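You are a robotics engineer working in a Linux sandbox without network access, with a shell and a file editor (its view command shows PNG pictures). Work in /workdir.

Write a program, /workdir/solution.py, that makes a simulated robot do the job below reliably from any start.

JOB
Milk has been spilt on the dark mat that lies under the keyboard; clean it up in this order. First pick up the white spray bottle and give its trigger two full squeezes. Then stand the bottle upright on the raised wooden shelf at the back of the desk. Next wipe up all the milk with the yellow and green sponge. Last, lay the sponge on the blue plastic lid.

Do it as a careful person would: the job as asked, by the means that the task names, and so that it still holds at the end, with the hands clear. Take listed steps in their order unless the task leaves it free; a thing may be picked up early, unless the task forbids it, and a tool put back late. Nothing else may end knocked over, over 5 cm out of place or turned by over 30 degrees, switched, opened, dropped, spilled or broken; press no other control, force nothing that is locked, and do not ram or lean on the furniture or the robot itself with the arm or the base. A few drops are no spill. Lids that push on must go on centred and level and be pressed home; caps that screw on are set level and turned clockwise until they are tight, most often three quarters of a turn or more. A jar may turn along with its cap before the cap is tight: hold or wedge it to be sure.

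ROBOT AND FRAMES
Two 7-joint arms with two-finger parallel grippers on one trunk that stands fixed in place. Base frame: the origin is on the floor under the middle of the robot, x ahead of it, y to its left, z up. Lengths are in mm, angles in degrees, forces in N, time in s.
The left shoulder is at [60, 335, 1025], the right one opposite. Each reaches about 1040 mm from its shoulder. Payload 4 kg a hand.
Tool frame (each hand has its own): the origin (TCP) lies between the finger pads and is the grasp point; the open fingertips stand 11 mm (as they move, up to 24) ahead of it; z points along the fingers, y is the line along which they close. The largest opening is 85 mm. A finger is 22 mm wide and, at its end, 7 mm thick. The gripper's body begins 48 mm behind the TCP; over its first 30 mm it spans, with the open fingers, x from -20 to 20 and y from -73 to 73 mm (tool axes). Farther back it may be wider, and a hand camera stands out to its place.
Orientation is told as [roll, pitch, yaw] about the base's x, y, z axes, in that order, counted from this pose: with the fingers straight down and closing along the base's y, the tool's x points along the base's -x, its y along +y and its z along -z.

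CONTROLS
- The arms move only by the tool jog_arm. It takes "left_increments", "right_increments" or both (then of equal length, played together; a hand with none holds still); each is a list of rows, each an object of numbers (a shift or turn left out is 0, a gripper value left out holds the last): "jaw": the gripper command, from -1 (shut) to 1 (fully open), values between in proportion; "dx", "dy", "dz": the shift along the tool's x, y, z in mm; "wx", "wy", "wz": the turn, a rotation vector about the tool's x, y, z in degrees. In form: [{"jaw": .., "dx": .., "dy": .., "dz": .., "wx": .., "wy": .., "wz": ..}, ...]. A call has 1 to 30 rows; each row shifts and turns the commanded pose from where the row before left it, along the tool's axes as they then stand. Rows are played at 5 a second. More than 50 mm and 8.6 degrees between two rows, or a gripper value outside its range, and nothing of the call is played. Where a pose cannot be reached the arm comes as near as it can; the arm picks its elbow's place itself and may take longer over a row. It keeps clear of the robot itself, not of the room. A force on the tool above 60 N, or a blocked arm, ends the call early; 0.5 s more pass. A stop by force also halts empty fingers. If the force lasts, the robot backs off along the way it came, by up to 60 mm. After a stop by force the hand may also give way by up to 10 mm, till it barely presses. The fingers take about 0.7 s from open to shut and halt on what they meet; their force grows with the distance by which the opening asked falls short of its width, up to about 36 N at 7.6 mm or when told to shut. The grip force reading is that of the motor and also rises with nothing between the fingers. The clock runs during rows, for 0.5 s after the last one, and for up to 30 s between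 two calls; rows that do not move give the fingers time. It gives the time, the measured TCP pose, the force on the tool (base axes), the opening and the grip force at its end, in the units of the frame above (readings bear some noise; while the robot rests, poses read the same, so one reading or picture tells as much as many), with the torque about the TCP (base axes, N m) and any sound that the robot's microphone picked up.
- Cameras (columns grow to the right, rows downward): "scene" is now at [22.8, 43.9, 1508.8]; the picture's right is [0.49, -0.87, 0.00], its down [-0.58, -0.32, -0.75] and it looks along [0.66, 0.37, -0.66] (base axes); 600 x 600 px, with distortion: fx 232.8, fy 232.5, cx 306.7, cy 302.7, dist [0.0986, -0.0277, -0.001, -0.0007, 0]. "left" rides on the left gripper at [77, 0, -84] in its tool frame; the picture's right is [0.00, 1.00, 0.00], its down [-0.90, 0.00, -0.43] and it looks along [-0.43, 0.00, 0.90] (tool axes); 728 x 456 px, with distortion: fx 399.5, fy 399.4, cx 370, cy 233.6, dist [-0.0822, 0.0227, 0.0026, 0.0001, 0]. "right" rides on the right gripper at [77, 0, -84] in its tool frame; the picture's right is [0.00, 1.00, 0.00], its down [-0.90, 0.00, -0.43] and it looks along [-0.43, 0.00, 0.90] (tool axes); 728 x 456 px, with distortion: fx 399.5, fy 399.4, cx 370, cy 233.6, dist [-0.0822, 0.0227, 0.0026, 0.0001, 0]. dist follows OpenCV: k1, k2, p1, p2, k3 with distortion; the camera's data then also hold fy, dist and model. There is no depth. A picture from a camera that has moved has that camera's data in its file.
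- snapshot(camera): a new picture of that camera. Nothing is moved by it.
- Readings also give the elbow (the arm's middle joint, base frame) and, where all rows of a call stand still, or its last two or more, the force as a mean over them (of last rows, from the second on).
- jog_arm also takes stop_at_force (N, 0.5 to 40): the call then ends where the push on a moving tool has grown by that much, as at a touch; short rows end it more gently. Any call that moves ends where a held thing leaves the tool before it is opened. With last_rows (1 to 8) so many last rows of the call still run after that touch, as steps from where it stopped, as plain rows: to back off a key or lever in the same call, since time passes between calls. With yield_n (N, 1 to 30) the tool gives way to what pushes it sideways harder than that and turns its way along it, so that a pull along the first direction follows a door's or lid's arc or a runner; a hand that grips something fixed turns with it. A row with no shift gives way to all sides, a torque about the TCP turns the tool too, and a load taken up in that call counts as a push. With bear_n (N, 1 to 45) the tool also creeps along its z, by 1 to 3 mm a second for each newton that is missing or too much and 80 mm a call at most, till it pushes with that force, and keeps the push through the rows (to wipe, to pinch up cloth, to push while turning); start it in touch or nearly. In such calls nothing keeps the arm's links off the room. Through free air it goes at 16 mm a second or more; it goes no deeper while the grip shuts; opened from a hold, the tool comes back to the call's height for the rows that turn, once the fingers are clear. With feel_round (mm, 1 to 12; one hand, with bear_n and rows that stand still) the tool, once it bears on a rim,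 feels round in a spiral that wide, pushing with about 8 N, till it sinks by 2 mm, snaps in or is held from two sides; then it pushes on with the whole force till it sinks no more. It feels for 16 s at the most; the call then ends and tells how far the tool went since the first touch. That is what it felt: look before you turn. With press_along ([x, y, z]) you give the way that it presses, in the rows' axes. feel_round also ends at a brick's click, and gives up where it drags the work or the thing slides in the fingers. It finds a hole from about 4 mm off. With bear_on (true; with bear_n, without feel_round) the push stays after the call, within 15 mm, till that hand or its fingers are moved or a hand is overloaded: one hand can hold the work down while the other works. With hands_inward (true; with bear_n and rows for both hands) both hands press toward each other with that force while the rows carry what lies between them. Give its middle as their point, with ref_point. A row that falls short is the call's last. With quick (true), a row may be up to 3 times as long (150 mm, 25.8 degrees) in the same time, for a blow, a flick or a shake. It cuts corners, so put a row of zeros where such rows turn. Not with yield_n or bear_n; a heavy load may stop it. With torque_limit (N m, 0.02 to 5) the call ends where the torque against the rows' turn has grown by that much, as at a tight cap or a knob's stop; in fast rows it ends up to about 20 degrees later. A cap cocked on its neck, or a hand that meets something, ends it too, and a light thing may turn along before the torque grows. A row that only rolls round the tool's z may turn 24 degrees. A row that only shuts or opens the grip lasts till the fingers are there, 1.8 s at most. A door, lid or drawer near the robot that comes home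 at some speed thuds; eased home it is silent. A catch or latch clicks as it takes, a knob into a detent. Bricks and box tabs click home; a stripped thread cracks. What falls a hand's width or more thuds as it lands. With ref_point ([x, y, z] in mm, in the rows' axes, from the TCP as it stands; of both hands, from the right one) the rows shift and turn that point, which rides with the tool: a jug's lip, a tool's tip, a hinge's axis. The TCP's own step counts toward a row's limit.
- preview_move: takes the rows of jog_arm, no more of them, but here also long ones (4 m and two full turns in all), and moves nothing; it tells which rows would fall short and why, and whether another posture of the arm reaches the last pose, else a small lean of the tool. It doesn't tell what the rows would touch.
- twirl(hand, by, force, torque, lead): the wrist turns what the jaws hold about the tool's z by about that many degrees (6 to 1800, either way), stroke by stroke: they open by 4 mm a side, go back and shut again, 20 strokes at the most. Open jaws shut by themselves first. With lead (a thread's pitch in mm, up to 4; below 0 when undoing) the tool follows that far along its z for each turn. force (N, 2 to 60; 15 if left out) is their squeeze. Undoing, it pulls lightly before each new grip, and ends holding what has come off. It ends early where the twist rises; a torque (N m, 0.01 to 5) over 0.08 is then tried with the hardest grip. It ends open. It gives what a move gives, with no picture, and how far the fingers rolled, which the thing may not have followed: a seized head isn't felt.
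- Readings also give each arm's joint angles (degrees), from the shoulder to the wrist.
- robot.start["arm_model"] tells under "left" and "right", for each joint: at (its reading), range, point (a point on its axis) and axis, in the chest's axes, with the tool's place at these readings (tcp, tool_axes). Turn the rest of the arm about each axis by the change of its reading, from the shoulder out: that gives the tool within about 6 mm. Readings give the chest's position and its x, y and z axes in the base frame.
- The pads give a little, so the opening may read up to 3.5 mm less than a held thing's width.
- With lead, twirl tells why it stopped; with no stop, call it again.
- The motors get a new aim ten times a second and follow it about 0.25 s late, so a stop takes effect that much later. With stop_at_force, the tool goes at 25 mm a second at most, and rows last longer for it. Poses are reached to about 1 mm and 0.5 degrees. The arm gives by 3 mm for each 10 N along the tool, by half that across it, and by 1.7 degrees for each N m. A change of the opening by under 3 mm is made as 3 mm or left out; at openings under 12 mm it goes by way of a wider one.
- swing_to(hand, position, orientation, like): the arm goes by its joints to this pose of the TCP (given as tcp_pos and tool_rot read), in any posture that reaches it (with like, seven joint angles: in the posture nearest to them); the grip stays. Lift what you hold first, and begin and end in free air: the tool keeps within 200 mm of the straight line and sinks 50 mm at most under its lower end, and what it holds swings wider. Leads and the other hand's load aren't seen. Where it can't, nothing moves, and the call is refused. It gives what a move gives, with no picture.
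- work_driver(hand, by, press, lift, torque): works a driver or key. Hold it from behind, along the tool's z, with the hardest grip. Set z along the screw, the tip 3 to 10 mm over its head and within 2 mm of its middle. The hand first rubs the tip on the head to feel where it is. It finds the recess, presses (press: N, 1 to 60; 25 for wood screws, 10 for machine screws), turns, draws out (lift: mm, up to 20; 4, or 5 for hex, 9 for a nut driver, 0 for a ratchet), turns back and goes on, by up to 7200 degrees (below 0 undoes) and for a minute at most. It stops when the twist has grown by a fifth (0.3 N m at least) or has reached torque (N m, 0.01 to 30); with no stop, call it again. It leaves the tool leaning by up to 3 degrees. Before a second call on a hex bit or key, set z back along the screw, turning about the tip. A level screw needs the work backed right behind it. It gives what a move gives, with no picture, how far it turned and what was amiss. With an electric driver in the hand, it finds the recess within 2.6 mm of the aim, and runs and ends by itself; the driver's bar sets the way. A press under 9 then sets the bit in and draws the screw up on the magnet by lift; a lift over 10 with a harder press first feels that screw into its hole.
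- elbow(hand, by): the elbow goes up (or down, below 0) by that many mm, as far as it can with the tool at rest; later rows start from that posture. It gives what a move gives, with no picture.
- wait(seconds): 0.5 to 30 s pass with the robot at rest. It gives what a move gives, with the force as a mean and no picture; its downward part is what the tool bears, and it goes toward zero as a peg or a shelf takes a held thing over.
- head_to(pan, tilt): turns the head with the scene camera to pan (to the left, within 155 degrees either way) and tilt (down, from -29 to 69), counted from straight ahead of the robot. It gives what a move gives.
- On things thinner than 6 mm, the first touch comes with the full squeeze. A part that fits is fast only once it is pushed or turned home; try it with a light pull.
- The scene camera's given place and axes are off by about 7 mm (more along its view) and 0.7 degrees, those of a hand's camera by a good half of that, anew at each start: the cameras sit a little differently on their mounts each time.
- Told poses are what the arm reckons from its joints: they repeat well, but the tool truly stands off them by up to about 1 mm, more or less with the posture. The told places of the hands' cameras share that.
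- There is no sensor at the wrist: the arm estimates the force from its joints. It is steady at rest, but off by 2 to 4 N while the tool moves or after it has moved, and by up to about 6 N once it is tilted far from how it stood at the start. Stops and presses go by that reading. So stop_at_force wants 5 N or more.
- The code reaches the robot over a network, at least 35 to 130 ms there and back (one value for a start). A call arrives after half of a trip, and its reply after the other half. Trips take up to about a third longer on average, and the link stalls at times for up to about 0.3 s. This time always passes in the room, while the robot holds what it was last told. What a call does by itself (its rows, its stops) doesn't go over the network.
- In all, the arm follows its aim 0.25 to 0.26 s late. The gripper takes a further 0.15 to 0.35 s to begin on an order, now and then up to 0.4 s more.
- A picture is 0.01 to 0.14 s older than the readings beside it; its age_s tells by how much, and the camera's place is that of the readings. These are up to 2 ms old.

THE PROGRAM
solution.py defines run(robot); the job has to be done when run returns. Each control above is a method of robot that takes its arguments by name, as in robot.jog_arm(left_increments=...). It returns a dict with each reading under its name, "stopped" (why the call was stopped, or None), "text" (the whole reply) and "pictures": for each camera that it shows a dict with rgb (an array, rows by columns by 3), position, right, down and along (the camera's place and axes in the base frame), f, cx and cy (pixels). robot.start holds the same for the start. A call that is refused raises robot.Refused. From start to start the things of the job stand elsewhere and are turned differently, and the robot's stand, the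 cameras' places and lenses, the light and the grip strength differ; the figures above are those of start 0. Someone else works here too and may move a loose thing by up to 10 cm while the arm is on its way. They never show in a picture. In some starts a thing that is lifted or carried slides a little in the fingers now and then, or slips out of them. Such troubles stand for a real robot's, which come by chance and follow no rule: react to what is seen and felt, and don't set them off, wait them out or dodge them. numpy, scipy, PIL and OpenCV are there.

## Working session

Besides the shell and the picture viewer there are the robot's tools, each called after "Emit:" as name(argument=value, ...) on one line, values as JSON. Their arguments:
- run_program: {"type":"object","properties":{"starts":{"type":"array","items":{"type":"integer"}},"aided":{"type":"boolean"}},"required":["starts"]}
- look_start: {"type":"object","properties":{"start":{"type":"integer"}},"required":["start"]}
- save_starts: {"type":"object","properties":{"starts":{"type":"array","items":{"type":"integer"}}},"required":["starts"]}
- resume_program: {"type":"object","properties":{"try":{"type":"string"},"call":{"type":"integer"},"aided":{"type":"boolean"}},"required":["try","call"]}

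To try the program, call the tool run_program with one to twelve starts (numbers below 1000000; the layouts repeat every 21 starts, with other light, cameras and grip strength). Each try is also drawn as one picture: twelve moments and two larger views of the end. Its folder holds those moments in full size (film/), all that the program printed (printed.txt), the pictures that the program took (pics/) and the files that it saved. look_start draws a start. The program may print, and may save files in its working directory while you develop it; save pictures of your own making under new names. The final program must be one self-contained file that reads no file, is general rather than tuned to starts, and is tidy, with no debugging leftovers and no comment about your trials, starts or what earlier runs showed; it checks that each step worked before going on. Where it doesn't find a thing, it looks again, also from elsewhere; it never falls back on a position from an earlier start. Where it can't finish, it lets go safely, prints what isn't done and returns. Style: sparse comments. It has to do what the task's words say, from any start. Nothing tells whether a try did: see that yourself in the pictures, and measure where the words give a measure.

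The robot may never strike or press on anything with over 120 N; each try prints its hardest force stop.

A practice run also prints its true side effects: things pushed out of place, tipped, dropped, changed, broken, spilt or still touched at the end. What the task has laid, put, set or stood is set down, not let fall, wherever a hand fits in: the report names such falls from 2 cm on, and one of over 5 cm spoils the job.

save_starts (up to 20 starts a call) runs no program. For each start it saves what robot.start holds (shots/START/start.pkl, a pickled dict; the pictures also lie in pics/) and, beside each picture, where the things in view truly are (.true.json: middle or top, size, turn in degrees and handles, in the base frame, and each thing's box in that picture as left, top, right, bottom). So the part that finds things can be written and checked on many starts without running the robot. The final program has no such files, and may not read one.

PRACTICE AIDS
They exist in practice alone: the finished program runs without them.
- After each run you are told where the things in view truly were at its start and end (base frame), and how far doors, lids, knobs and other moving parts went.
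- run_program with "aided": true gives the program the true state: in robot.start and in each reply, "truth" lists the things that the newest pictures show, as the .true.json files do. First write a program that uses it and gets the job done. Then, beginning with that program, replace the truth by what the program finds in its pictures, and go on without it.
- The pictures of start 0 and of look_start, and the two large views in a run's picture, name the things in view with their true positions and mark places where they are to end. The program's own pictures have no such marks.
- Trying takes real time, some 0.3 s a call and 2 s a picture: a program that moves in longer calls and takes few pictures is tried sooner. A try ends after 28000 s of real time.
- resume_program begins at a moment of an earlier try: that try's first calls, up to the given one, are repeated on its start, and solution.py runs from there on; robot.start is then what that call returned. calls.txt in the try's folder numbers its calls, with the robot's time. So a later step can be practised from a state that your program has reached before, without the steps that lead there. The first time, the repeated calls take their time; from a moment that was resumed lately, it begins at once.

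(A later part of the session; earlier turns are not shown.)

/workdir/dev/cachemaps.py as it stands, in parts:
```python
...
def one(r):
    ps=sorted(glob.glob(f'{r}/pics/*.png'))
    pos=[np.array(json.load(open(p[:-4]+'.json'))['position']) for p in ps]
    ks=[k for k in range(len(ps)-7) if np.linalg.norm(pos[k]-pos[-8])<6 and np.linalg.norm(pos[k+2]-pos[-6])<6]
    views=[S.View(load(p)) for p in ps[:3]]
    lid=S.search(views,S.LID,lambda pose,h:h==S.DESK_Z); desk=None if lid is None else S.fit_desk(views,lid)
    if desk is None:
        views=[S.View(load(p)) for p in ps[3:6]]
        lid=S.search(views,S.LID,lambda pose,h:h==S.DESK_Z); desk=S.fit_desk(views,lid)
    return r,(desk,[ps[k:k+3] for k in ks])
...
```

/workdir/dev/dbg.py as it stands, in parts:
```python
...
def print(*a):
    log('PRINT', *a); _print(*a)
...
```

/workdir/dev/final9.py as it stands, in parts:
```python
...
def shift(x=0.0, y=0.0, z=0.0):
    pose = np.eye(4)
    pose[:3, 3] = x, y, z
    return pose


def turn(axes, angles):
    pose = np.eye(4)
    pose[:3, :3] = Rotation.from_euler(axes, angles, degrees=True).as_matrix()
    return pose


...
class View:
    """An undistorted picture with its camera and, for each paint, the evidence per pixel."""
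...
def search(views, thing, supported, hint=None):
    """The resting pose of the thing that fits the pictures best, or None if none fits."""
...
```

View /workdir/pics/m.png

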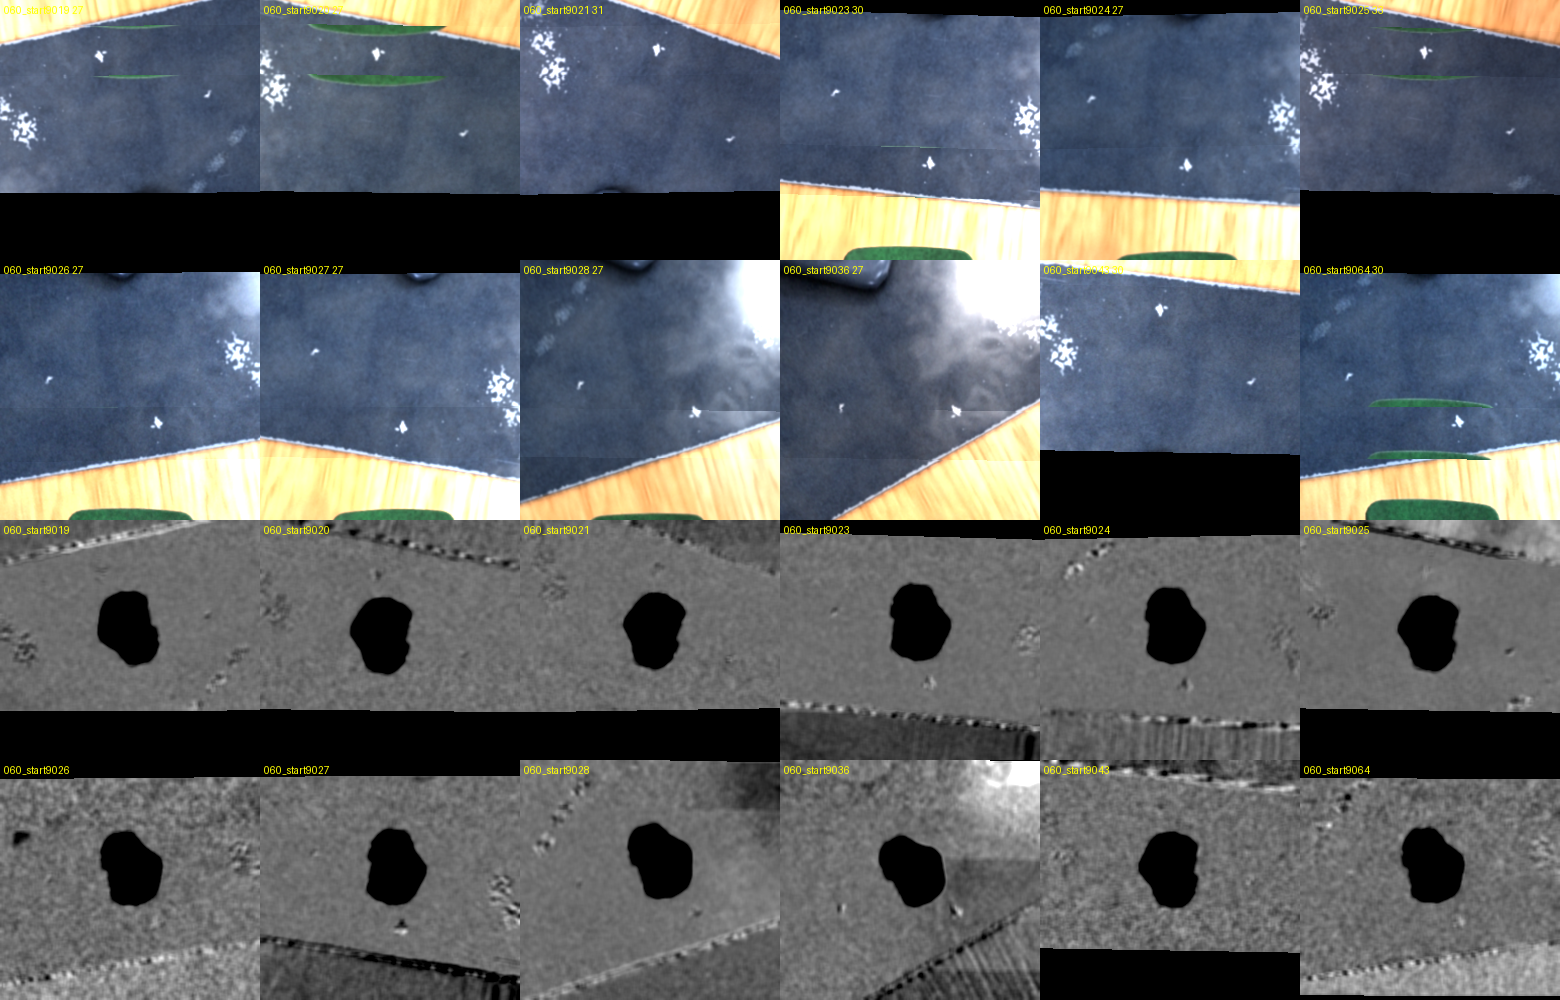

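View /workdir/runs/060_start9025/film.png

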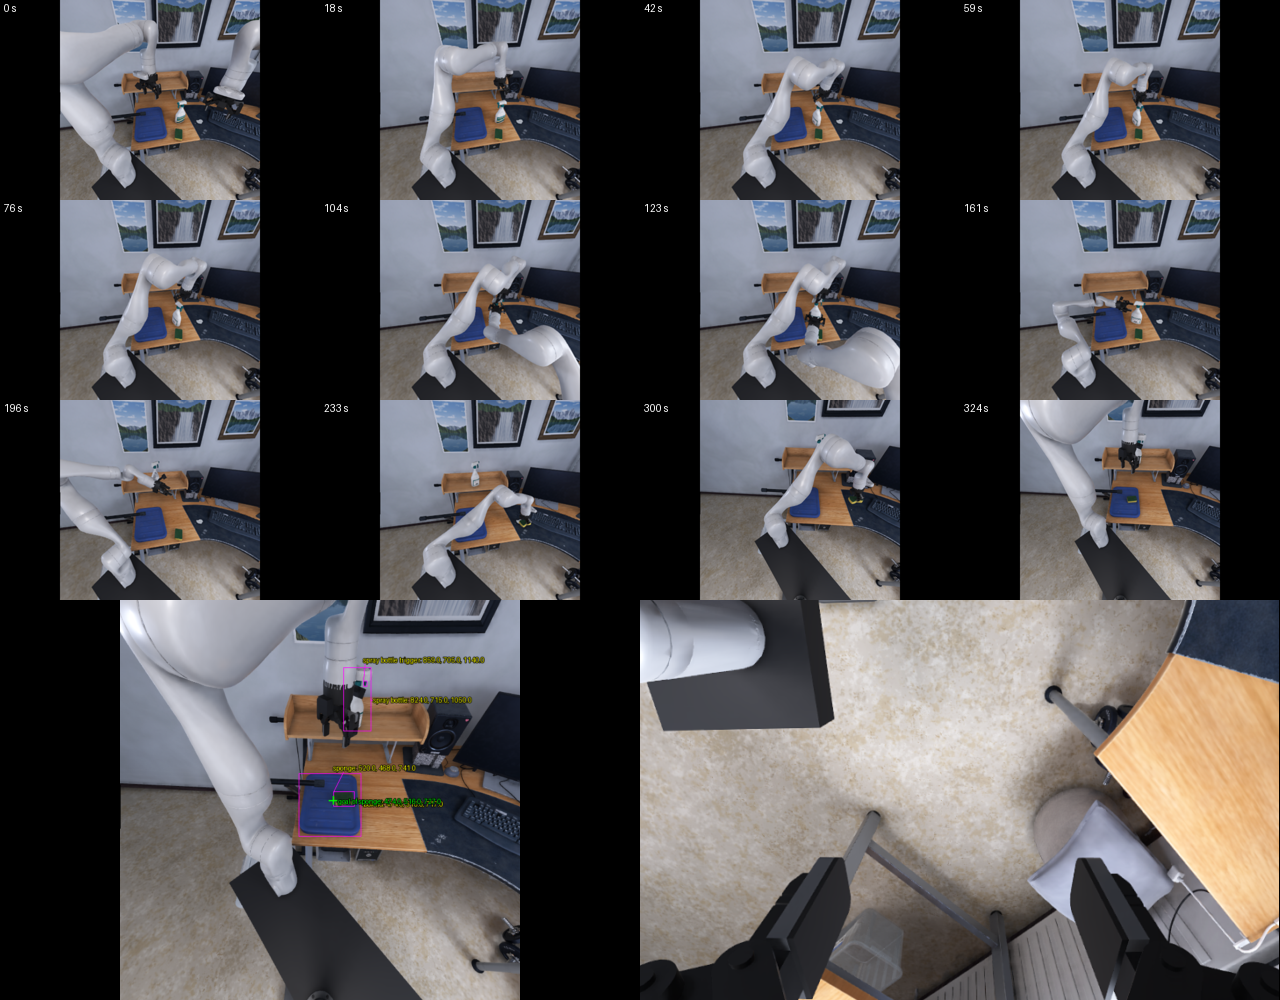

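View /workdir/runs/060_start9021/film.png

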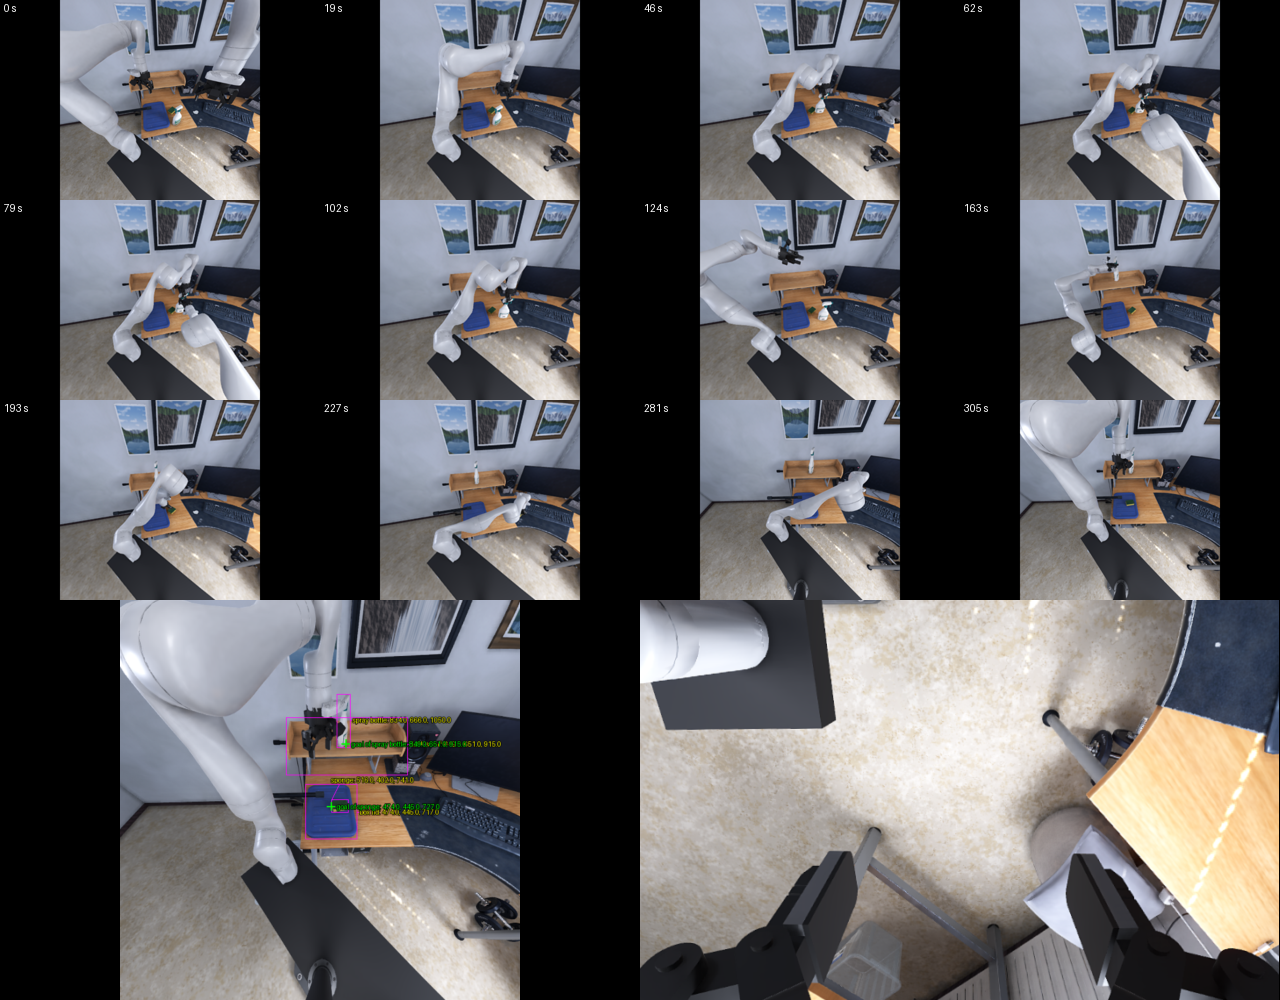

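```bash
cd /workdir; for s in 9021 9023 9064 9043 9024; do echo $s; ls runs/060_start$s/pics/*.png | xargs -n1 basename | sed 's/.png//' | tr '\n' ' '; echo; awk '{printf "%s:%s ", $2, substr($4,1,2)}' runs/060_start$s/calls.txt; echo; done; ls dev
```

```text
9021
000_left 000_right 000_scene 010_left 015_left 019_left 039_right 042_right 062_right 077_left 090_left 093_left 098_left 101_left 117_left 121_left 128_left 131_left 135_left 139_left 147_left 150_left 153_left 172_left 175_left 178_left 180_left 183_scene 191_left 193_left 196_scene 
3.9:sw 6.1:sw 6.9:jo 9.7:sw 12.3:sw 13.6:jo 14.7:wa 14.8:sn 19.4:jo 21.3:jo 22.4:wa 22.6:sn 24.2:jo 25.3:wa 25.4:sn 26.6:jo 28.7:jo 31.5:jo 33.0:jo 39.8:jo 40.6:jo 43.5:sw 46.3:sw 49.1:sw 52.0:sw 54.0:jo 57.0:jo 58.1:jo 59.2:wa 59.3:sn 60.8:jo 61.9:wa 62.0:sn 64.0:jo 66.2:jo 67.9:jo 69.7:jo 71.2:jo 73.0:jo 75.3:jo 76.8:jo 78.6:jo 80.1:jo 81.9:jo 83.8:jo 85.6:jo 86.8:wa 86.9:sn 90.1:sw 93.1:sw 96.2:sw 99.2:sw 100.0:jo 101.7:jo 106.6:jo 109.3:jo 111.1:jo 112.2:wa 112.4:sn 115.8:sw 118.7:sw 121.5:sw 124.4:sw 127.3:sw 130.0:sw 131.3:jo 133.5:jo 134.7:wa 134.8:sn 136.0:jo 137.2:wa 137.3:sn 139.3:jo 141.2:jo 142.3:wa 142.4:sn 144.2:jo 145.3:wa 145.5:sn 146.6:jo 148.9:jo 151.5:jo 153.0:jo 156.0:jo 163.2:jo 168.3:jo 171.3:jo 172.7:jo 175.2:jo 177.0:jo 178.2:wa 178.3:sn 181.5:jo 182.6:wa 182.8:sn 186.8:sw 189.3:sw 190.7:jo 192.6:jo 193.7:wa 193.9:sn 194.8:jo 196.0:wa 196.1:sn 199.1:jo 200.9:jo 202.1:wa 202.2:sn 203.8:jo 204.9:wa 205.1:sn 206.2:jo 208.5:jo 210.9:jo 212.4:jo 214.7:jo 215.9:wa 216.0:sn 217.1:jo 218.2:wa 218.3:sn 219.4:jo 220.5:wa 220.7:sn 221.7:jo 223.7:jo 227.2:jo 233.9:jo 237.1:jo 243.8:jo 247.1:jo 253.7:jo 257.0:jo 263.7:jo 267.0:jo 268.4:jo 270.7:jo 271.8:wa 271.9:sn 273.0:jo 274.2:wa 274.3:sn 275.4:jo 276.5:wa 276.6:sn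 277.9:wa 278.0:sn 279.3:he 280.4:wa 280.6:sn 286.2:jo 287.7:jo 293.0:jo 295.4:jo 297.3:jo 298.4:wa 298.6:sn 299.8:wa 299.9:sn 301.1:he 302.2:wa 302.4:sn 305.4:jo 
9023
000_left 000_right 000_scene 009_left 018_left 022_left 039_left 050_left 053_left 066_right 070_right 088_right 097_left 103_left 106_left 122_left 126_left 136_left 139_left 147_left 151_left 154_left 177_left 181_left 184_left 186_left 189_scene 197_left 199_left 202_scene 
4.8:jo 7.5:sw 10.1:sw 12.7:sw 13.9:jo 15.0:wa 15.1:sn 19.2:sw 22.1:sw 24.9:sw 26.2:jo 28.6:jo 29.7:wa 29.8:sn 31.4:jo 32.5:wa 32.6:sn 33.9:jo 35.9:jo 38.3:jo 39.7:jo 43.9:jo 47.4:jo 50.2:jo 52.8:jo 55.0:jo 57.2:jo 59.0:jo 60.1:wa 60.2:sn 63.6:sw 66.6:sw 69.7:sw 72.9:sw 74.1:jo 76.3:jo 77.4:wa 77.5:sn 79.0:jo 80.2:wa 80.2:sn 81.6:jo 83.8:jo 86.3:jo 87.8:jo 89.6:jo 95.1:jo 97.8:jo 98.6:jo 99.7:wa 99.8:sn 101.1:jo 102.2:wa 102.3:sn 104.0:jo 106.2:jo 107.6:jo 109.4:jo 110.8:jo 112.6:jo 114.8:jo 116.3:jo 118.1:jo 119.5:jo 121.3:jo 123.1:jo 124.9:jo 126.0:wa 126.1:sn 130.9:jo 132.0:jo 137.2:jo 139.8:jo 141.6:jo 142.7:wa 142.8:sn 145.3:jo 146.3:jo 148.3:jo 149.4:wa 149.6:sn 151.2:jo 152.3:wa 152.4:sn 153.6:jo 155.6:jo 158.2:jo 159.8:jo 162.9:jo 168.9:jo 174.1:jo 177.0:jo 178.4:jo 180.8:jo 182.8:jo 183.9:wa 184.0:sn 186.9:jo 188.1:wa 188.2:sn 191.7:sw 194.4:sw 197.2:sw 200.1:sw 202.8:sw 204.0:jo 206.2:jo 207.3:wa 207.4:sn 209.1:jo 210.2:wa 210.3:sn 211.4:jo 213.4:jo 215.8:jo 217.3:jo 220.4:jo 221.5:wa 221.6:sn 222.6:jo 223.7:wa 223.8:sn 224.8:jo 225.9:wa 226.0:sn 227.1:jo 228.9:jo 232.6:jo 239.2:jo 245.8:jo 246.6:jo 253.2:jo 259.8:jo 260.8:jo 267.4:jo 274.0:jo 275.0:jo 281.6:jo 288.2:jo 289.2:jo 290.6:jo 294.0:jo 295.1:wa 295.2:sn 297.0:jo 298.1:wa 298.2:sn 299.3:jo 300.4:wa 300.5:sn 301.7:wa 301.8:sn 303.1:he 304.2:wa 304.3:sn 310.7:jo 311.9:jo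 317.5:jo 320.1:jo 321.9:jo 323.0:wa 323.1:sn 324.3:wa 324.4:sn 325.5:he 326.6:wa 326.7:sn 329.5:jo 
9064
000_left 000_right 000_scene 014_left 024_left 028_left 044_left 056_left 060_left 072_right 076_right 094_right 103_left 113_left 116_left 132_left 135_left 145_left 148_left 156_left 159_left 162_left 185_left 188_left 191_left 193_left 196_scene 203_left 206_left 209_scene 
4.8:jo 7.8:sw 10.6:sw 13.5:sw 16.4:sw 19.5:sw 22.4:sw 23.5:jo 24.6:wa 24.7:sn 28.6:sw 31.3:sw 34.1:sw 36.7:sw 38.1:jo 40.2:jo 41.3:wa 41.4:sn 43.1:jo 44.1:wa 44.2:sn 45.5:jo 47.5:jo 49.8:jo 51.6:jo 55.2:jo 60.5:jo 63.4:jo 64.8:jo 66.9:jo 68.7:jo 69.8:wa 69.8:sn 73.0:sw 75.9:sw 78.7:sw 81.5:sw 84.3:sw 85.0:jo 87.4:jo 88.5:wa 88.5:sn 90.1:jo 91.2:wa 91.2:sn 92.5:jo 94.5:jo 97.5:jo 99.2:jo 101.4:jo 106.8:jo 109.7:jo 110.5:jo 111.5:wa 111.6:sn 112.9:jo 114.0:wa 114.0:sn 115.7:jo 117.9:jo 119.8:jo 121.5:jo 122.9:jo 124.7:jo 126.8:jo 128.7:jo 130.5:jo 131.9:jo 133.6:jo 135.4:jo 137.3:jo 138.4:wa 138.5:sn 143.3:jo 145.2:jo 150.2:jo 152.6:jo 154.5:jo 155.6:wa 155.7:sn 158.9:sw 161.5:sw 164.0:sw 166.7:sw 167.8:jo 170.0:jo 171.1:wa 171.2:sn 172.9:jo 173.9:wa 174.0:sn 175.2:jo 177.2:jo 179.8:jo 181.3:jo 184.2:jo 190.7:jo 196.0:jo 199.4:jo 200.7:jo 203.1:jo 205.1:jo 206.1:wa 206.2:sn 209.3:jo 210.4:wa 210.5:sn 214.1:sw 216.6:sw 219.0:sw 221.4:sw 222.6:jo 224.8:jo 225.8:wa 225.9:sn 227.4:jo 228.5:wa 228.6:sn 229.7:jo 231.6:jo 234.7:jo 236.1:jo 241.4:jo 242.5:wa 242.6:sn 244.3:jo 245.4:wa 245.5:sn 247.2:jo 248.3:wa 248.4:sn 250.3:jo 252.8:jo 256.7:jo 263.3:jo 269.9:jo 270.6:jo 277.2:jo 283.8:jo 284.8:jo 291.4:jo 297.9:jo 298.9:jo 305.5:jo 312.1:jo 313.1:jo 315.2:jo 318.1:jo 319.2:wa 319.3:sn 321.0:jo 322.1:wa 322.2:sn 323.3:jo 324.4:wa 324.5:sn 325.6:wa 325.7:sn 327.1:he 328.1:wa 328.2:sn 332.8:jo 333.9:jo 339.6:jo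 342.0:jo 344.1:jo 345.2:wa 345.2:sn 346.4:wa 346.5:sn 347.6:he 348.7:wa 348.8:sn 352.8:jo 
9043
000_left 000_right 000_scene 010_left 021_left 024_left 040_left 045_left 049_left 061_right 065_right 084_right 093_left 100_left 103_left 120_left 123_left 128_left 131_left 139_left 142_left 146_left 165_left 168_left 171_left 173_left 176_scene 184_left 186_left 189_scene 
3.6:sw 5.8:sw 6.6:jo 9.1:sw 11.5:sw 12.7:jo 13.8:wa 14.0:sn 17.7:sw 20.3:sw 22.9:sw 25.5:sw 26.7:jo 29.1:jo 30.2:wa 30.3:sn 32.0:jo 33.1:wa 33.3:sn 34.5:jo 36.5:jo 39.3:jo 41.0:jo 44.7:jo 50.0:jo 53.0:jo 54.4:jo 56.6:jo 58.4:jo 59.5:wa 59.7:sn 64.2:jo 66.4:jo 67.5:wa 67.6:sn 69.2:jo 70.3:wa 70.4:sn 71.7:jo 73.7:jo 76.5:jo 78.0:jo 79.9:jo 85.1:jo 88.0:jo 88.9:jo 90.0:wa 90.1:sn 91.4:jo 92.5:wa 92.6:sn 94.5:jo 96.7:jo 98.2:jo 100.0:jo 101.4:jo 103.2:jo 105.4:jo 106.8:jo 108.6:jo 110.1:jo 111.9:jo 113.7:jo 115.5:jo 116.6:wa 116.7:sn 121.4:jo 123.3:jo 128.0:jo 130.6:jo 132.4:jo 133.6:wa 133.7:sn 137.3:sw 140.2:sw 141.4:jo 143.7:jo 144.8:wa 144.9:sn 146.5:jo 147.6:wa 147.7:sn 148.9:jo 151.2:jo 153.8:jo 155.2:jo 158.3:jo 163.3:jo 168.2:jo 170.9:jo 172.3:jo 174.5:jo 176.5:jo 177.6:wa 177.7:sn 180.6:jo 181.8:wa 181.9:sn 186.4:jo 188.4:jo 189.5:wa 189.6:sn 191.2:jo 192.2:wa 192.4:sn 193.5:jo 195.7:jo 198.8:jo 200.3:jo 204.9:jo 206.0:wa 206.1:sn 207.2:jo 208.2:wa 208.3:sn 209.4:jo 210.5:wa 210.6:sn 211.7:jo 213.6:jo 217.2:jo 224.0:jo 229.8:jo 236.4:jo 242.5:jo 249.1:jo 255.1:jo 261.8:jo 267.8:jo 269.2:jo 271.6:jo 272.8:wa 272.9:sn 273.9:jo 275.0:wa 275.1:sn 276.2:jo 277.3:wa 277.4:sn 278.6:wa 278.7:sn 280.1:he 281.2:wa 281.3:sn 287.1:jo 288.5:jo 293.8:jo 296.2:jo 298.0:jo 299.1:wa 299.2:sn 300.4:wa 300.6:sn 301.7:he 302.8:wa 302.9:sn 308.4:jo 
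9024
000_left 000_right 000_scene 007_left 012_left 016_left 035_right 038_right 057_right 072_left 081_left 084_left 101_left 105_left 112_left 115_left 123_left 126_left 129_left 153_left 157_left 160_left 162_left 165_scene 173_left 175_left 178_scene 
4.8:jo 7.3:sw 9.7:sw 10.8:jo 11.9:wa 11.9:sn 19.3:jo 21.1:jo 22.1:wa 22.1:sn 23.6:jo 24.7:wa 24.7:sn 25.8:jo 27.8:jo 30.3:jo 31.7:jo 35.5:jo 38.3:sw 41.0:sw 43.8:sw 46.5:sw 47.7:jo 49.8:jo 50.6:jo 51.6:wa 51.7:sn 52.9:jo 54.0:wa 54.1:sn 55.9:jo 58.0:jo 59.5:jo 61.2:jo 62.6:jo 64.3:jo 66.7:jo 68.0:jo 69.8:jo 71.2:jo 72.9:jo 74.7:jo 76.4:jo 77.5:wa 77.5:sn 80.6:sw 83.6:sw 86.5:sw 89.5:sw 90.4:jo 92.4:jo 97.6:jo 99.9:jo 101.7:jo 102.7:wa 102.8:sn 105.8:sw 108.3:sw 110.8:sw 112.0:jo 114.1:jo 115.2:wa 115.2:sn 117.0:jo 118.1:wa 118.1:sn 119.3:jo 121.5:jo 124.0:jo 125.6:jo 128.5:jo 135.9:jo 141.2:jo 144.6:jo 145.9:jo 148.3:jo 150.2:jo 151.2:wa 151.3:sn 154.3:jo 155.3:wa 155.4:sn 158.9:sw 161.4:sw 162.6:jo 164.3:jo 165.4:wa 165.4:sn 166.9:jo 167.9:wa 168.0:sn 169.1:jo 171.1:jo 173.6:jo 175.0:jo 177.4:jo 178.4:wa 178.5:sn 179.5:jo 180.5:wa 180.6:sn 181.6:jo 182.6:wa 182.7:sn 183.7:jo 185.5:jo 189.2:jo 195.8:jo 202.3:jo 203.1:jo 209.7:jo 216.2:jo 217.2:jo 223.8:jo 230.3:jo 231.3:jo 237.9:jo 244.4:jo 245.4:jo 246.7:jo 249.3:jo 250.3:wa 250.6:sn 251.5:jo 252.6:wa 252.7:sn 253.6:jo 254.7:wa 254.7:sn 255.9:wa 255.9:sn 257.2:he 258.3:wa 258.3:sn 264.1:jo 265.2:jo 270.6:jo 272.9:jo 274.7:jo 275.7:wa 275.8:sn 276.9:wa 277.0:sn 278.0:he 279.1:wa 279.1:sn 283.1:jo 
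base.py
cachemaps.py
cast.pkl
cast.py
castev.py
castov.py
clean.py
d_before_neck.py
dbg.py
deskev.npy
deskev.py
deskov.py
diffall.py
e1.py
e2.py
e3.py
e4.py
e5.py
e6.py
e7.py
ed.py
f1.py
f2.py
f3.py
f4.py
fake.py
fake2.py
fault.py
final2.py
final3.py
final4.py
final5.py
final6.py
final7.py
final8.py
final9.py
final_clean.py
g1.py
g2.py
g3.py
hang8022.py
kin.py
lefttest.py
lg.sh
lid9001.py
maps.pkl
mkfault.py
mont.py
neckexp.py
o.txt
pudev.py
r7031.py
s1.txt
s2.txt
s3.txt
s4.txt
s5.txt
src_before_scan
src_ctx3
src_final2
src_final4
st2.py
stress.out
stress.py
sum.sh
t1.py
t2.py
t20.py
t21.py
t22.py
t3.py
t30.py
t31.py
t32.py
t33.py
t4.py
t5.py
t6.py
t7.py
t8.py
t9.py
topall.py
topdown.py
util.py
verify.py
verify2.py
vt.py
```

```bash
cd /workdir; sed -n '/^def search/,/^def [a-z_]*(/p' src/b_vision.py | head -60; grep -n "^def \|^class " src/b_vision.py; python3 - <<'EOF'
from PIL import Image
ns=['010_left','077_left','090_left','093_left','098_left','121_left','128_left','131_left','135_left']
W=Image.new('RGB',(3*546,3*342))
for k,n in enumerate(ns):
    W.paste(Image.open(f'runs/060_start9021/pics/{n}.png').resize((546,342)),((k%3)*546,(k//3)*342))
W.save('pics/m.png')
EOF
```

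```text
def search(views, thing, supported, hint=None):
    """The resting pose of the thing that fits the pictures best, or None if none fits."""
    def score(pose):
        return match(views, thing, pose)

    def near_hint(pose, limits):
        return hint is not None and np.less(gap(hint, pose), limits).all()

    def confirmed(view, pose):
        """The less likely a pose is, the more of the thing must lie within the picture."""
        expected = near_hint(pose, (12, 10))
        least = 0.8 if pose[2, 2] < 0.5 else 0 if expected else 0.6
        middles = apply(pose, [points.mean(0) for points, _ in thing.parts])
        return view.sample(view.open, middles).mean() >= least and shows(view, thing, pose, expected)

    anchors = [points.mean(0) for points, paint in thing.parts if paint == thing.mark][:3]
    blobs = []
    for view in views:
        marked = (view.paint[thing.mark] & view.open).astype(np.uint8)
        _, _, stats, middles = cv2.connectedComponentsWithStats(marked)
        largest = 1 + np.argsort(-stats[1:, cv2.CC_STAT_AREA])[:6]
        blobs += [(view, middles[i]) for i in largest if stats[i, cv2.CC_STAT_AREA] >= 12]
    hints = [] if hint is None else [hint]
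    starts = list(hints)
    for rest in thing.rests:
        guesses = []
        for yaw, height in itertools.product(range(0, 360, 30), (DESK_Z, LID_Z, SHELF_Z)):
            turned = shift(z=height) @ turn('z', yaw) @ rest
            for (view, pixel), anchor in itertools.product(blobs, apply(turned, anchors)):
                pose = shift(*view.at_height(pixel, anchor[2]) - anchor) @ turned
                if supported(pose, height):
                    guesses.append(pose)
        starts += sorted(guesses, key=score)[-4 if rest is thing.rests[0] else -2:]
    fits = [climb(score, pose, level_moves(1.5), (12, 6, 3)) for pose in starts]
    fits.sort(key=lambda fit: -fit[1] * (1.3 if near_hint(fit[0], (25, 15)) else 1))
    refined = (climb(score, pose, level_moves(1.5), (3, 1.5, 0.7))[0] for pose, _ in fits)
    for pose in itertools.chain(refined, hints):
        if any(confirmed(view, pose) for view in views):
            return pose
    return None


def hanging_pose(view, expected):
3:def cuboid(xs, ys, zs):
7:def oval(*rings):
13:def slab(outline, half_width):
17:def rounded(length, width, radius, zs):
68:class View:
149:def match(views, thing, pose, paints=None):
155:def shows(view, thing, pose, expected=False):
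169:def climb(score, pose, moves, sizes):
185:def level_moves(degrees_per_mm):
195:def search(views, thing, supported, hint=None):
237:def hanging_pose(view, expected):
247:def fit_desk(views, lid):
276:def mounting_error(view, tool):
297:def white_balance(view, points):
306:def exposure(model, shade, where):
312:class MatMap:
```

View /workdir/pics/m.png

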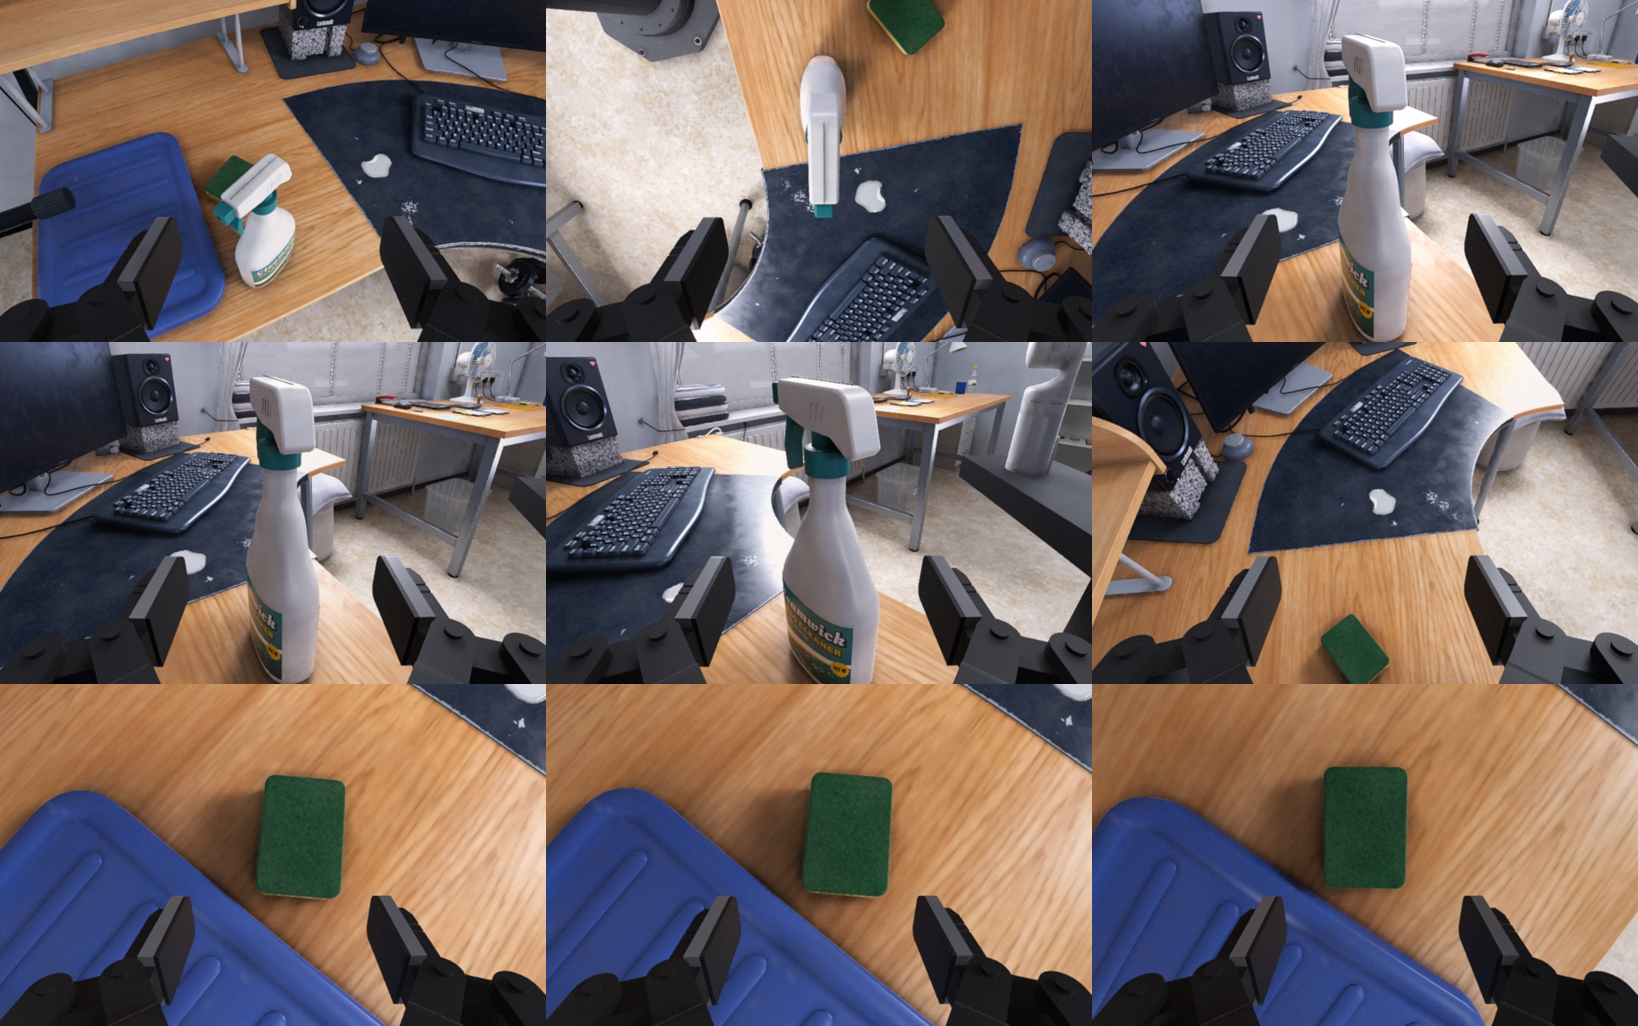

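```bash
cd /workdir; ls shots | tr '\n' ' '; echo; ls shots/0 shots/0/pics; cat shots/0/pics/000_scene.true.json | head -c 900; echo; sed -n 1,148p src/b_vision.py; nproc
```

```text
0 1 10 11 12 13 14 15 16 17 18 19 2 20 21 22 23 24 25 26 27 28 29 3 30 31 32 33 34 35 36 37 38 39 4 4020 5 6 6012 6013 6014 6015 6016 6017 6018 6019 6020 6021 6022 6023 6024 6025 6026 6027 6028 6029 6030 6031 6032 6033 6034 6035 7 7000 7001 7002 7003 7004 7005 7006 7007 7008 7009 7010 7011 7012 7013 7014 7015 7016 7017 7018 7019 7020 7021 7022 7023 7024 7025 7026 7027 7028 7029 7030 7031 7032 7033 7034 7035 8 8000 8010 8011 8022 9 
shots/0:
pics
start.pkl

shots/0/pics:
000_left.json
000_left.png
000_left.true.json
000_right.json
000_right.png
000_right.true.json
000_scene.json
000_scene.png
000_scene.true.json
{"time_s": 0.0, "things": [{"name": "spray bottle", "centre": [807.0, 395.0, 840.0], "size": [111.0, 58.0, 270.0], "yaw": 19.0, "tilt": 0, "foot_top_z": [705.0, 975.0], "box": [311, 257, 325, 313]}, {"name": "spray bottle trigger", "centre": [772.0, 383.0, 930.0], "handles": [[765.0, 381.0, 925.0]], "moves": "turns", "axis": [0.33, -0.94, 0.0], "pivot": [776.0, 384.0, 953.0], "now": -0.0, "shut_open": [0.0, 20.0], "box": [316, 271, 320, 279]}, {"name": "desk shelf", "top": [884.0, 686.0, 915.0], "size": [640.0, 220.0], "yaw": -45.0, "box": [184, 209, 352, 298]}, {"name": "sponge", "centre": [610.0, 79.0, 721.0], "corners": [[620.0, 132.0, 722.0], [565.0, 109.0, 708.0], [599.0, 26.0, 708.0], [654.0, 49.0, 708.0]], "top_z": 737.0, "box": [354, 350, 381, 370]}, {"name": "box lid", "centre": [509.0, 481.0, 717.0], "size": [400.0, 290.0, 24.0], "yaw": 45.0, "tilt": 0, "foot_top_z": [705.0, 72
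# ---------------------------------------------------------------- shapes

def cuboid(xs, ys, zs):
    return np.array(list(itertools.product(xs, ys, zs)), float)


def oval(*rings):
    """Points on level ellipses, each given as (half length, half width, height)."""
    t = np.linspace(0, 2 * np.pi, 16, endpoint=False)
    return np.array([(a * np.cos(k), b * np.sin(k), z) for a, b, z in rings for k in t])


def slab(outline, half_width):
    return np.array([(x, y, z) for x, z in outline for y in (-half_width, half_width)], float)


def rounded(length, width, radius, zs):
    corners = cuboid((radius - length / 2, length / 2 - radius),
                     (radius - width / 2, width / 2 - radius), [0])
    return np.vstack([corner + oval(*[(radius, radius, z) for z in zs]) for corner in corners])


# A thing is a list of convex parts with their paints, the paint that it is known by,
# and the ways in which it can rest, the usual one first.
Thing = namedtuple('Thing', 'name parts mark rests')

BOTTLE = Thing('bottle', [
    (oval((49, 27, 1), (52, 29, 10), (52, 29, 98)), 'label'),
    (oval((52, 29, 98), (45, 27, 122), (18.5, 17, 171)), 'white'),
    (oval((18.5, 17, 171), (14, 14, 184)), 'white'),
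    (oval((14, 14, 184), (14, 14, 207)), 'white'),
    (oval((16.3, 16.3, 207), (16.3, 16.3, 227)), 'teal'),
    (cuboid((-58, -45), (-7.5, 7.5), (253, 267)), 'teal'),
    (slab([(-47, 223), (-41, 223), (-42, 201), (-47, 201)], 6), 'teal'),
    (slab([(-39, 244), (-30, 240), (-41, 223), (-47, 223)], 6), 'teal'),
    (oval((10.5, 10.5, 227), (10.5, 10.5, 238)), 'teal'),
    (slab([(-45, 247), (-45, 269), (18, 269), (18, 237), (-22, 239)], 12), 'white'),
    (slab([(18, 237), (18, 269), (27, 261), (40, 233), (34, 227)], 12), 'white'),
], 'teal', [shift()])

SPONGE = Thing('sponge', [
    (rounded(90, 60, 6, (0, 24)), 'yellow'),
    (rounded(90, 60, 6, (24, 32)), 'green'),
], 'green', [shift(), shift(z=32) @ turn('x', 180), shift(y=16, z=30) @ turn('x', 90)])

LID = Thing('lid', [(rounded(400, 290, 40, (4, 20)), 'blue')], 'blue', [shift()])

# Borders of the bare wood of desk and shelf: two ends, and the way to the wooden side.
WOOD_EDGES = [
    ((-252, -410, DESK_Z), (-252, 165, DESK_Z), (1, 0, 0)),
    ((-245, 169, DESK_Z), (300, 169, DESK_Z), (0, -1, 0)),
    ((-245, -422, DESK_Z), (190, -413, DESK_Z), (0, 1, 0)),
    ((203, -425, DESK_Z), (192, -560, DESK_Z), (1, 0, 0)),
    ((555, -450, 1008), (555, 240, 1008), (0, 0, -1)),
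    ((400, 254, 1003), (555, 254, 1003), (0, -1, 0)),
    ((400, -467, 1003), (555, -467, 1003), (0, 1, 0)),
]
BARE_MAT = [(185, -428), (175, -600), (135, -740), (100, -740), (-72, -588), (-260, -760),
            (-350, -700), (-290, -610), (-250, -520), (-238, -434)]


# ---------------------------------------------------------------- vision

# Red, green and blue of a grey surface under the light that the paints are given for.
DAYLIGHT = np.array([0.977, 1, 1.065])


class View:
    """An undistorted picture with its camera and, for each paint, the evidence per pixel."""

    def __init__(self, picture, gains=1.0, correction=(0, 0, 0)):
        self.lens = np.array([[picture['f'], 0, picture['cx']],
                              [0, picture.get('fy', picture['f']), picture['cy']], [0, 0, 1]])
        self.axes = np.column_stack([picture['right'], picture['down'], picture['along']])
        self.eye = np.asarray(picture['position'], float) + correction
        distortion = np.asarray(picture.get('dist', np.zeros(5)), float)
        rgb = np.clip(np.round(np.asarray(picture['rgb']) * gains), 0, 255).astype(np.uint8)
        self.rgb = cv2.GaussianBlur(cv2.undistort(rgb, self.lens, distortion), (0, 0), 0.7)
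        self.open = cv2.undistort(np.full(rgb.shape[:2], 255, np.uint8), self.lens, distortion) > 250
        hue, sat, val = np.moveaxis(
            cv2.cvtColor(self.rgb.astype(np.float32) / 255, cv2.COLOR_RGB2HSV), 2, 0)

        def tint(low, high, least_sat, least_val):
            return (hue > low) & (hue < high) & (sat > least_sat) & (val > least_val)

        teal, green = tint(168, 203, 0.33, 0.1), tint(85, 166, 0.22, 0.1)
        yellow, blue = tint(42, 85, 0.36, 0.15), tint(212, 240, 0.48, 0.27)
        self.wood = tint(12, 40, 0.36, 0.22)
        white = ((sat < 0.24) & (val > 0.42)) | ((sat < 0.12) & (val > 0.3))
        dark = (val < 0.3) & ~teal & ~green & ~yellow
        self.paint = {'teal': teal, 'green': green, 'yellow': yellow, 'blue': blue,
                      'white': white, 'label': white | teal}
        self.evidence = {
            'teal': np.where(teal, 4.0, np.where(dark, -0.4, -4.0)),
            'white': np.where(white, 1.0, np.where(dark, -0.1, np.where(teal, -4.0, -1.0))),
            'label': np.where(white | teal, 0.7, np.where(self.wood | blue, -0.7, -0.1)),
            'green': np.where(green, 1.0, np.where(dark | yellow, -0.1, -1.0)),
            'yellow': np.where(yellow, 1.0, np.where(dark | green, -0.1, -1.0)),
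            'blue': np.where(blue, 1.0, np.where(self.wood, -1.0, -0.05)),
        }

    def project(self, points):
        local = (points - self.eye) @ self.axes
        return (local @ self.lens[:2].T) / np.maximum(local[..., 2:], 1.0), local[..., 2]

    def sample(self, image, points):
        pixels, depth = self.project(points)
        values = map_coordinates(image.astype(np.float32), np.moveaxis(pixels[..., ::-1], -1, 0),
                                 order=1)
        return values * (depth > 1)

    def at_height(self, pixel, height):
        ray = self.axes @ np.linalg.solve(self.lens, [*pixel, 1])
        return self.eye + ray * (height - self.eye[2]) / min(ray[2], -1e-6)

    def correct(self, error):
        self.eye, self.axes = apply(error, self.eye), error[:3, :3] @ self.axes

    def hide(self, points):
        """Leave out whatever lies behind the hull of these points."""
        pixels, depth = self.project(points)
        if depth.min() > 1:
            cover = np.zeros(self.open.shape, np.uint8)
            cv2.fillConvexPoly(cover, cv2.convexHull(pixels.astype(np.int32)), 1)
            self.open &= cover == 0

    def render(self, thing, pose):
        """Yield, for each paint of the thing, a window of the picture and its mask in it."""
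        drawn = [(*self.project(apply(pose, points)), paint) for points, paint in thing.parts]
        drawn = sorted((d for d in drawn if d[1].min() > 10), key=lambda d: -d[1].mean())
        if not drawn:
            return
        pixels = np.vstack([d[0] for d in drawn])
        low = np.maximum(pixels.min(0), 0).astype(int)
        high = np.minimum(pixels.max(0) + 2, self.open.shape[::-1]).astype(int)
        if (high <= low).any():
            return
        window = np.s_[low[1]:high[1], low[0]:high[0]]
        paints = sorted({d[2] for d in drawn})
        labels = np.zeros((high - low)[::-1], np.uint8)
        for pixels, _, paint in drawn:
            hull = cv2.convexHull(np.round((pixels - low) * 8).astype(np.int32))
            cv2.fillConvexPoly(labels, hull, paints.index(paint) + 1, shift=3)
        labels *= self.open[window]
        for index, paint in enumerate(paints):
            yield paint, window, labels == index + 1


2
```

```bash
cd /workdir; cat > dev/movedchk.py <<'EOF'
import glob, json, sys, numpy as np, re
from PIL import Image
from multiprocessing import Pool
import importlib.util
spec=importlib.util.spec_from_file_location('s','/workdir/dev/final9.py'); S=importlib.util.module_from_spec(spec); spec.loader.exec_module(S)
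def load(p):
    d=json.load(open(p[:-4]+'.json')); d['rgb']=np.array(Image.open(p).convert('RGB')); return d
def truth(l):
    out={}
    for s in (l,l+21):
        for f in glob.glob(f'/workdir/shots/{s}/pics/*.true.json'):
            for t in json.load(open(f))['things']:
                if t['name'] in('spray bottle','sponge'): out.setdefault(t['name'],t)
    return out
def one(r):
    n=int(r.split('start')[-1]); T=truth(n%21)
    ps=sorted(glob.glob(f'{r}/pics/*.png'))
    if len(ps)<27 or len(T)<2: return r,None,None
    b=T['spray bottle']; hint=S.shift(*b['centre'][:2],705)@S.turn('z',b['yaw'])
    p=S.search([S.View(load(ps[5]))],S.BOTTLE,lambda p,h:h==S.DESK_Z,hint)
    db=None if p is None else round(float(np.linalg.norm(p[:2,3]-hint[:2,3])))
    p=S.search([S.View(load(ps[-12]))],S.SPONGE,lambda p,h:h==S.DESK_Z)
    ds=None if p is None else round(float(np.linalg.norm(p[:2,3]-T['sponge']['centre'][:2])))
    return r,db,ds
rs=[r for r in sorted(glob.glob('/workdir/runs/*_start*')) if int(r.split('/')[-1][:3])>=int(sys.argv[1])]
with Pool(2) as P: res=P.map(one,rs)
print(len(res))
print(' '.join(f"{r.split('/')[-1].replace('_start',':')}={a},{b}" for r,a,b in res if a is not None or b is not None))
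EOF
OMP_NUM_THREADS=1 timeout 550 python3 dev/movedchk.py 40
```

```text
108
041:7000=2,2 041:7001=8,7 041:7002=5,1 041:7003=0,4 041:7004=5,2 041:7006=4,5 041:7007=5,127 041:7008=2,6 041:7009=5,4 041:7010=4,6 041:7011=3,1 045:2019=9,6 045:5008=4,1 045:6022=1,2 045:6030=5,2 045:7005=13,6 046:7012=2,3 046:7013=1,2 046:7014=4,0 046:7015=1,2 046:7016=4,2 046:7017=3,5 046:7018=3,3 046:7019=6,6 046:7020=4,244 046:7021=5,7 046:7022=3,2 046:7023=0,4 047:7024=5,0 047:7025=3,2 047:7026=2,4 047:7027=8,8 047:7028=4,1 047:7029=3,5 047:7030=7,6 047:7031=7,146 047:7032=2,5 047:7033=1,3 047:7034=8,3 047:7035=2,1 053:7031=6,2 053:8000=5,2 053:8001=6,3 053:8002=7,6 053:8003=5,5 053:8004=2,2 053:8005=6,7 053:8006=2,2 053:8007=5,5 053:8008=8,10 053:8009=2,3 053:8010=4,2 054:8011=6,3 054:8012=2,5 054:8013=7,1 054:8014=4,3 054:8015=3,3 054:8016=2,4 054:8017=7,4 054:8018=3,2 054:8019=0,2 054:8020=2,3 054:8021=6,9 054:8022=3,4 056:7013=7,3 056:7019=6,6 056:8010=4,2 056:8022=3,5 056:9000=13,6 056:9001=3,19 056:9002=2,3 056:9003=4,1 056:9004=4,3 056:9005=6,6 056:9006=4,2 056:9007=4,3 059:9008=5,2 059:9009=5,2 059:9010=4,3 059:9011=3,4 059:9012=11,6 059:9013=6,12 059:9014=6,4 059:9015=6,8 059:9016=2,5 059:9017=3,4 059:9018=4,2 059:9022=3,6 060:9019=1,3 060:9020=9,6 060:9021=13,7 060:9023=6,2 060:9024=7,5 060:9025=4,3 060:9026=2,2 060:9027=1,1 060:9028=2,2 060:9036=2,2 060:9043=6,2 060:9064=6,2
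```

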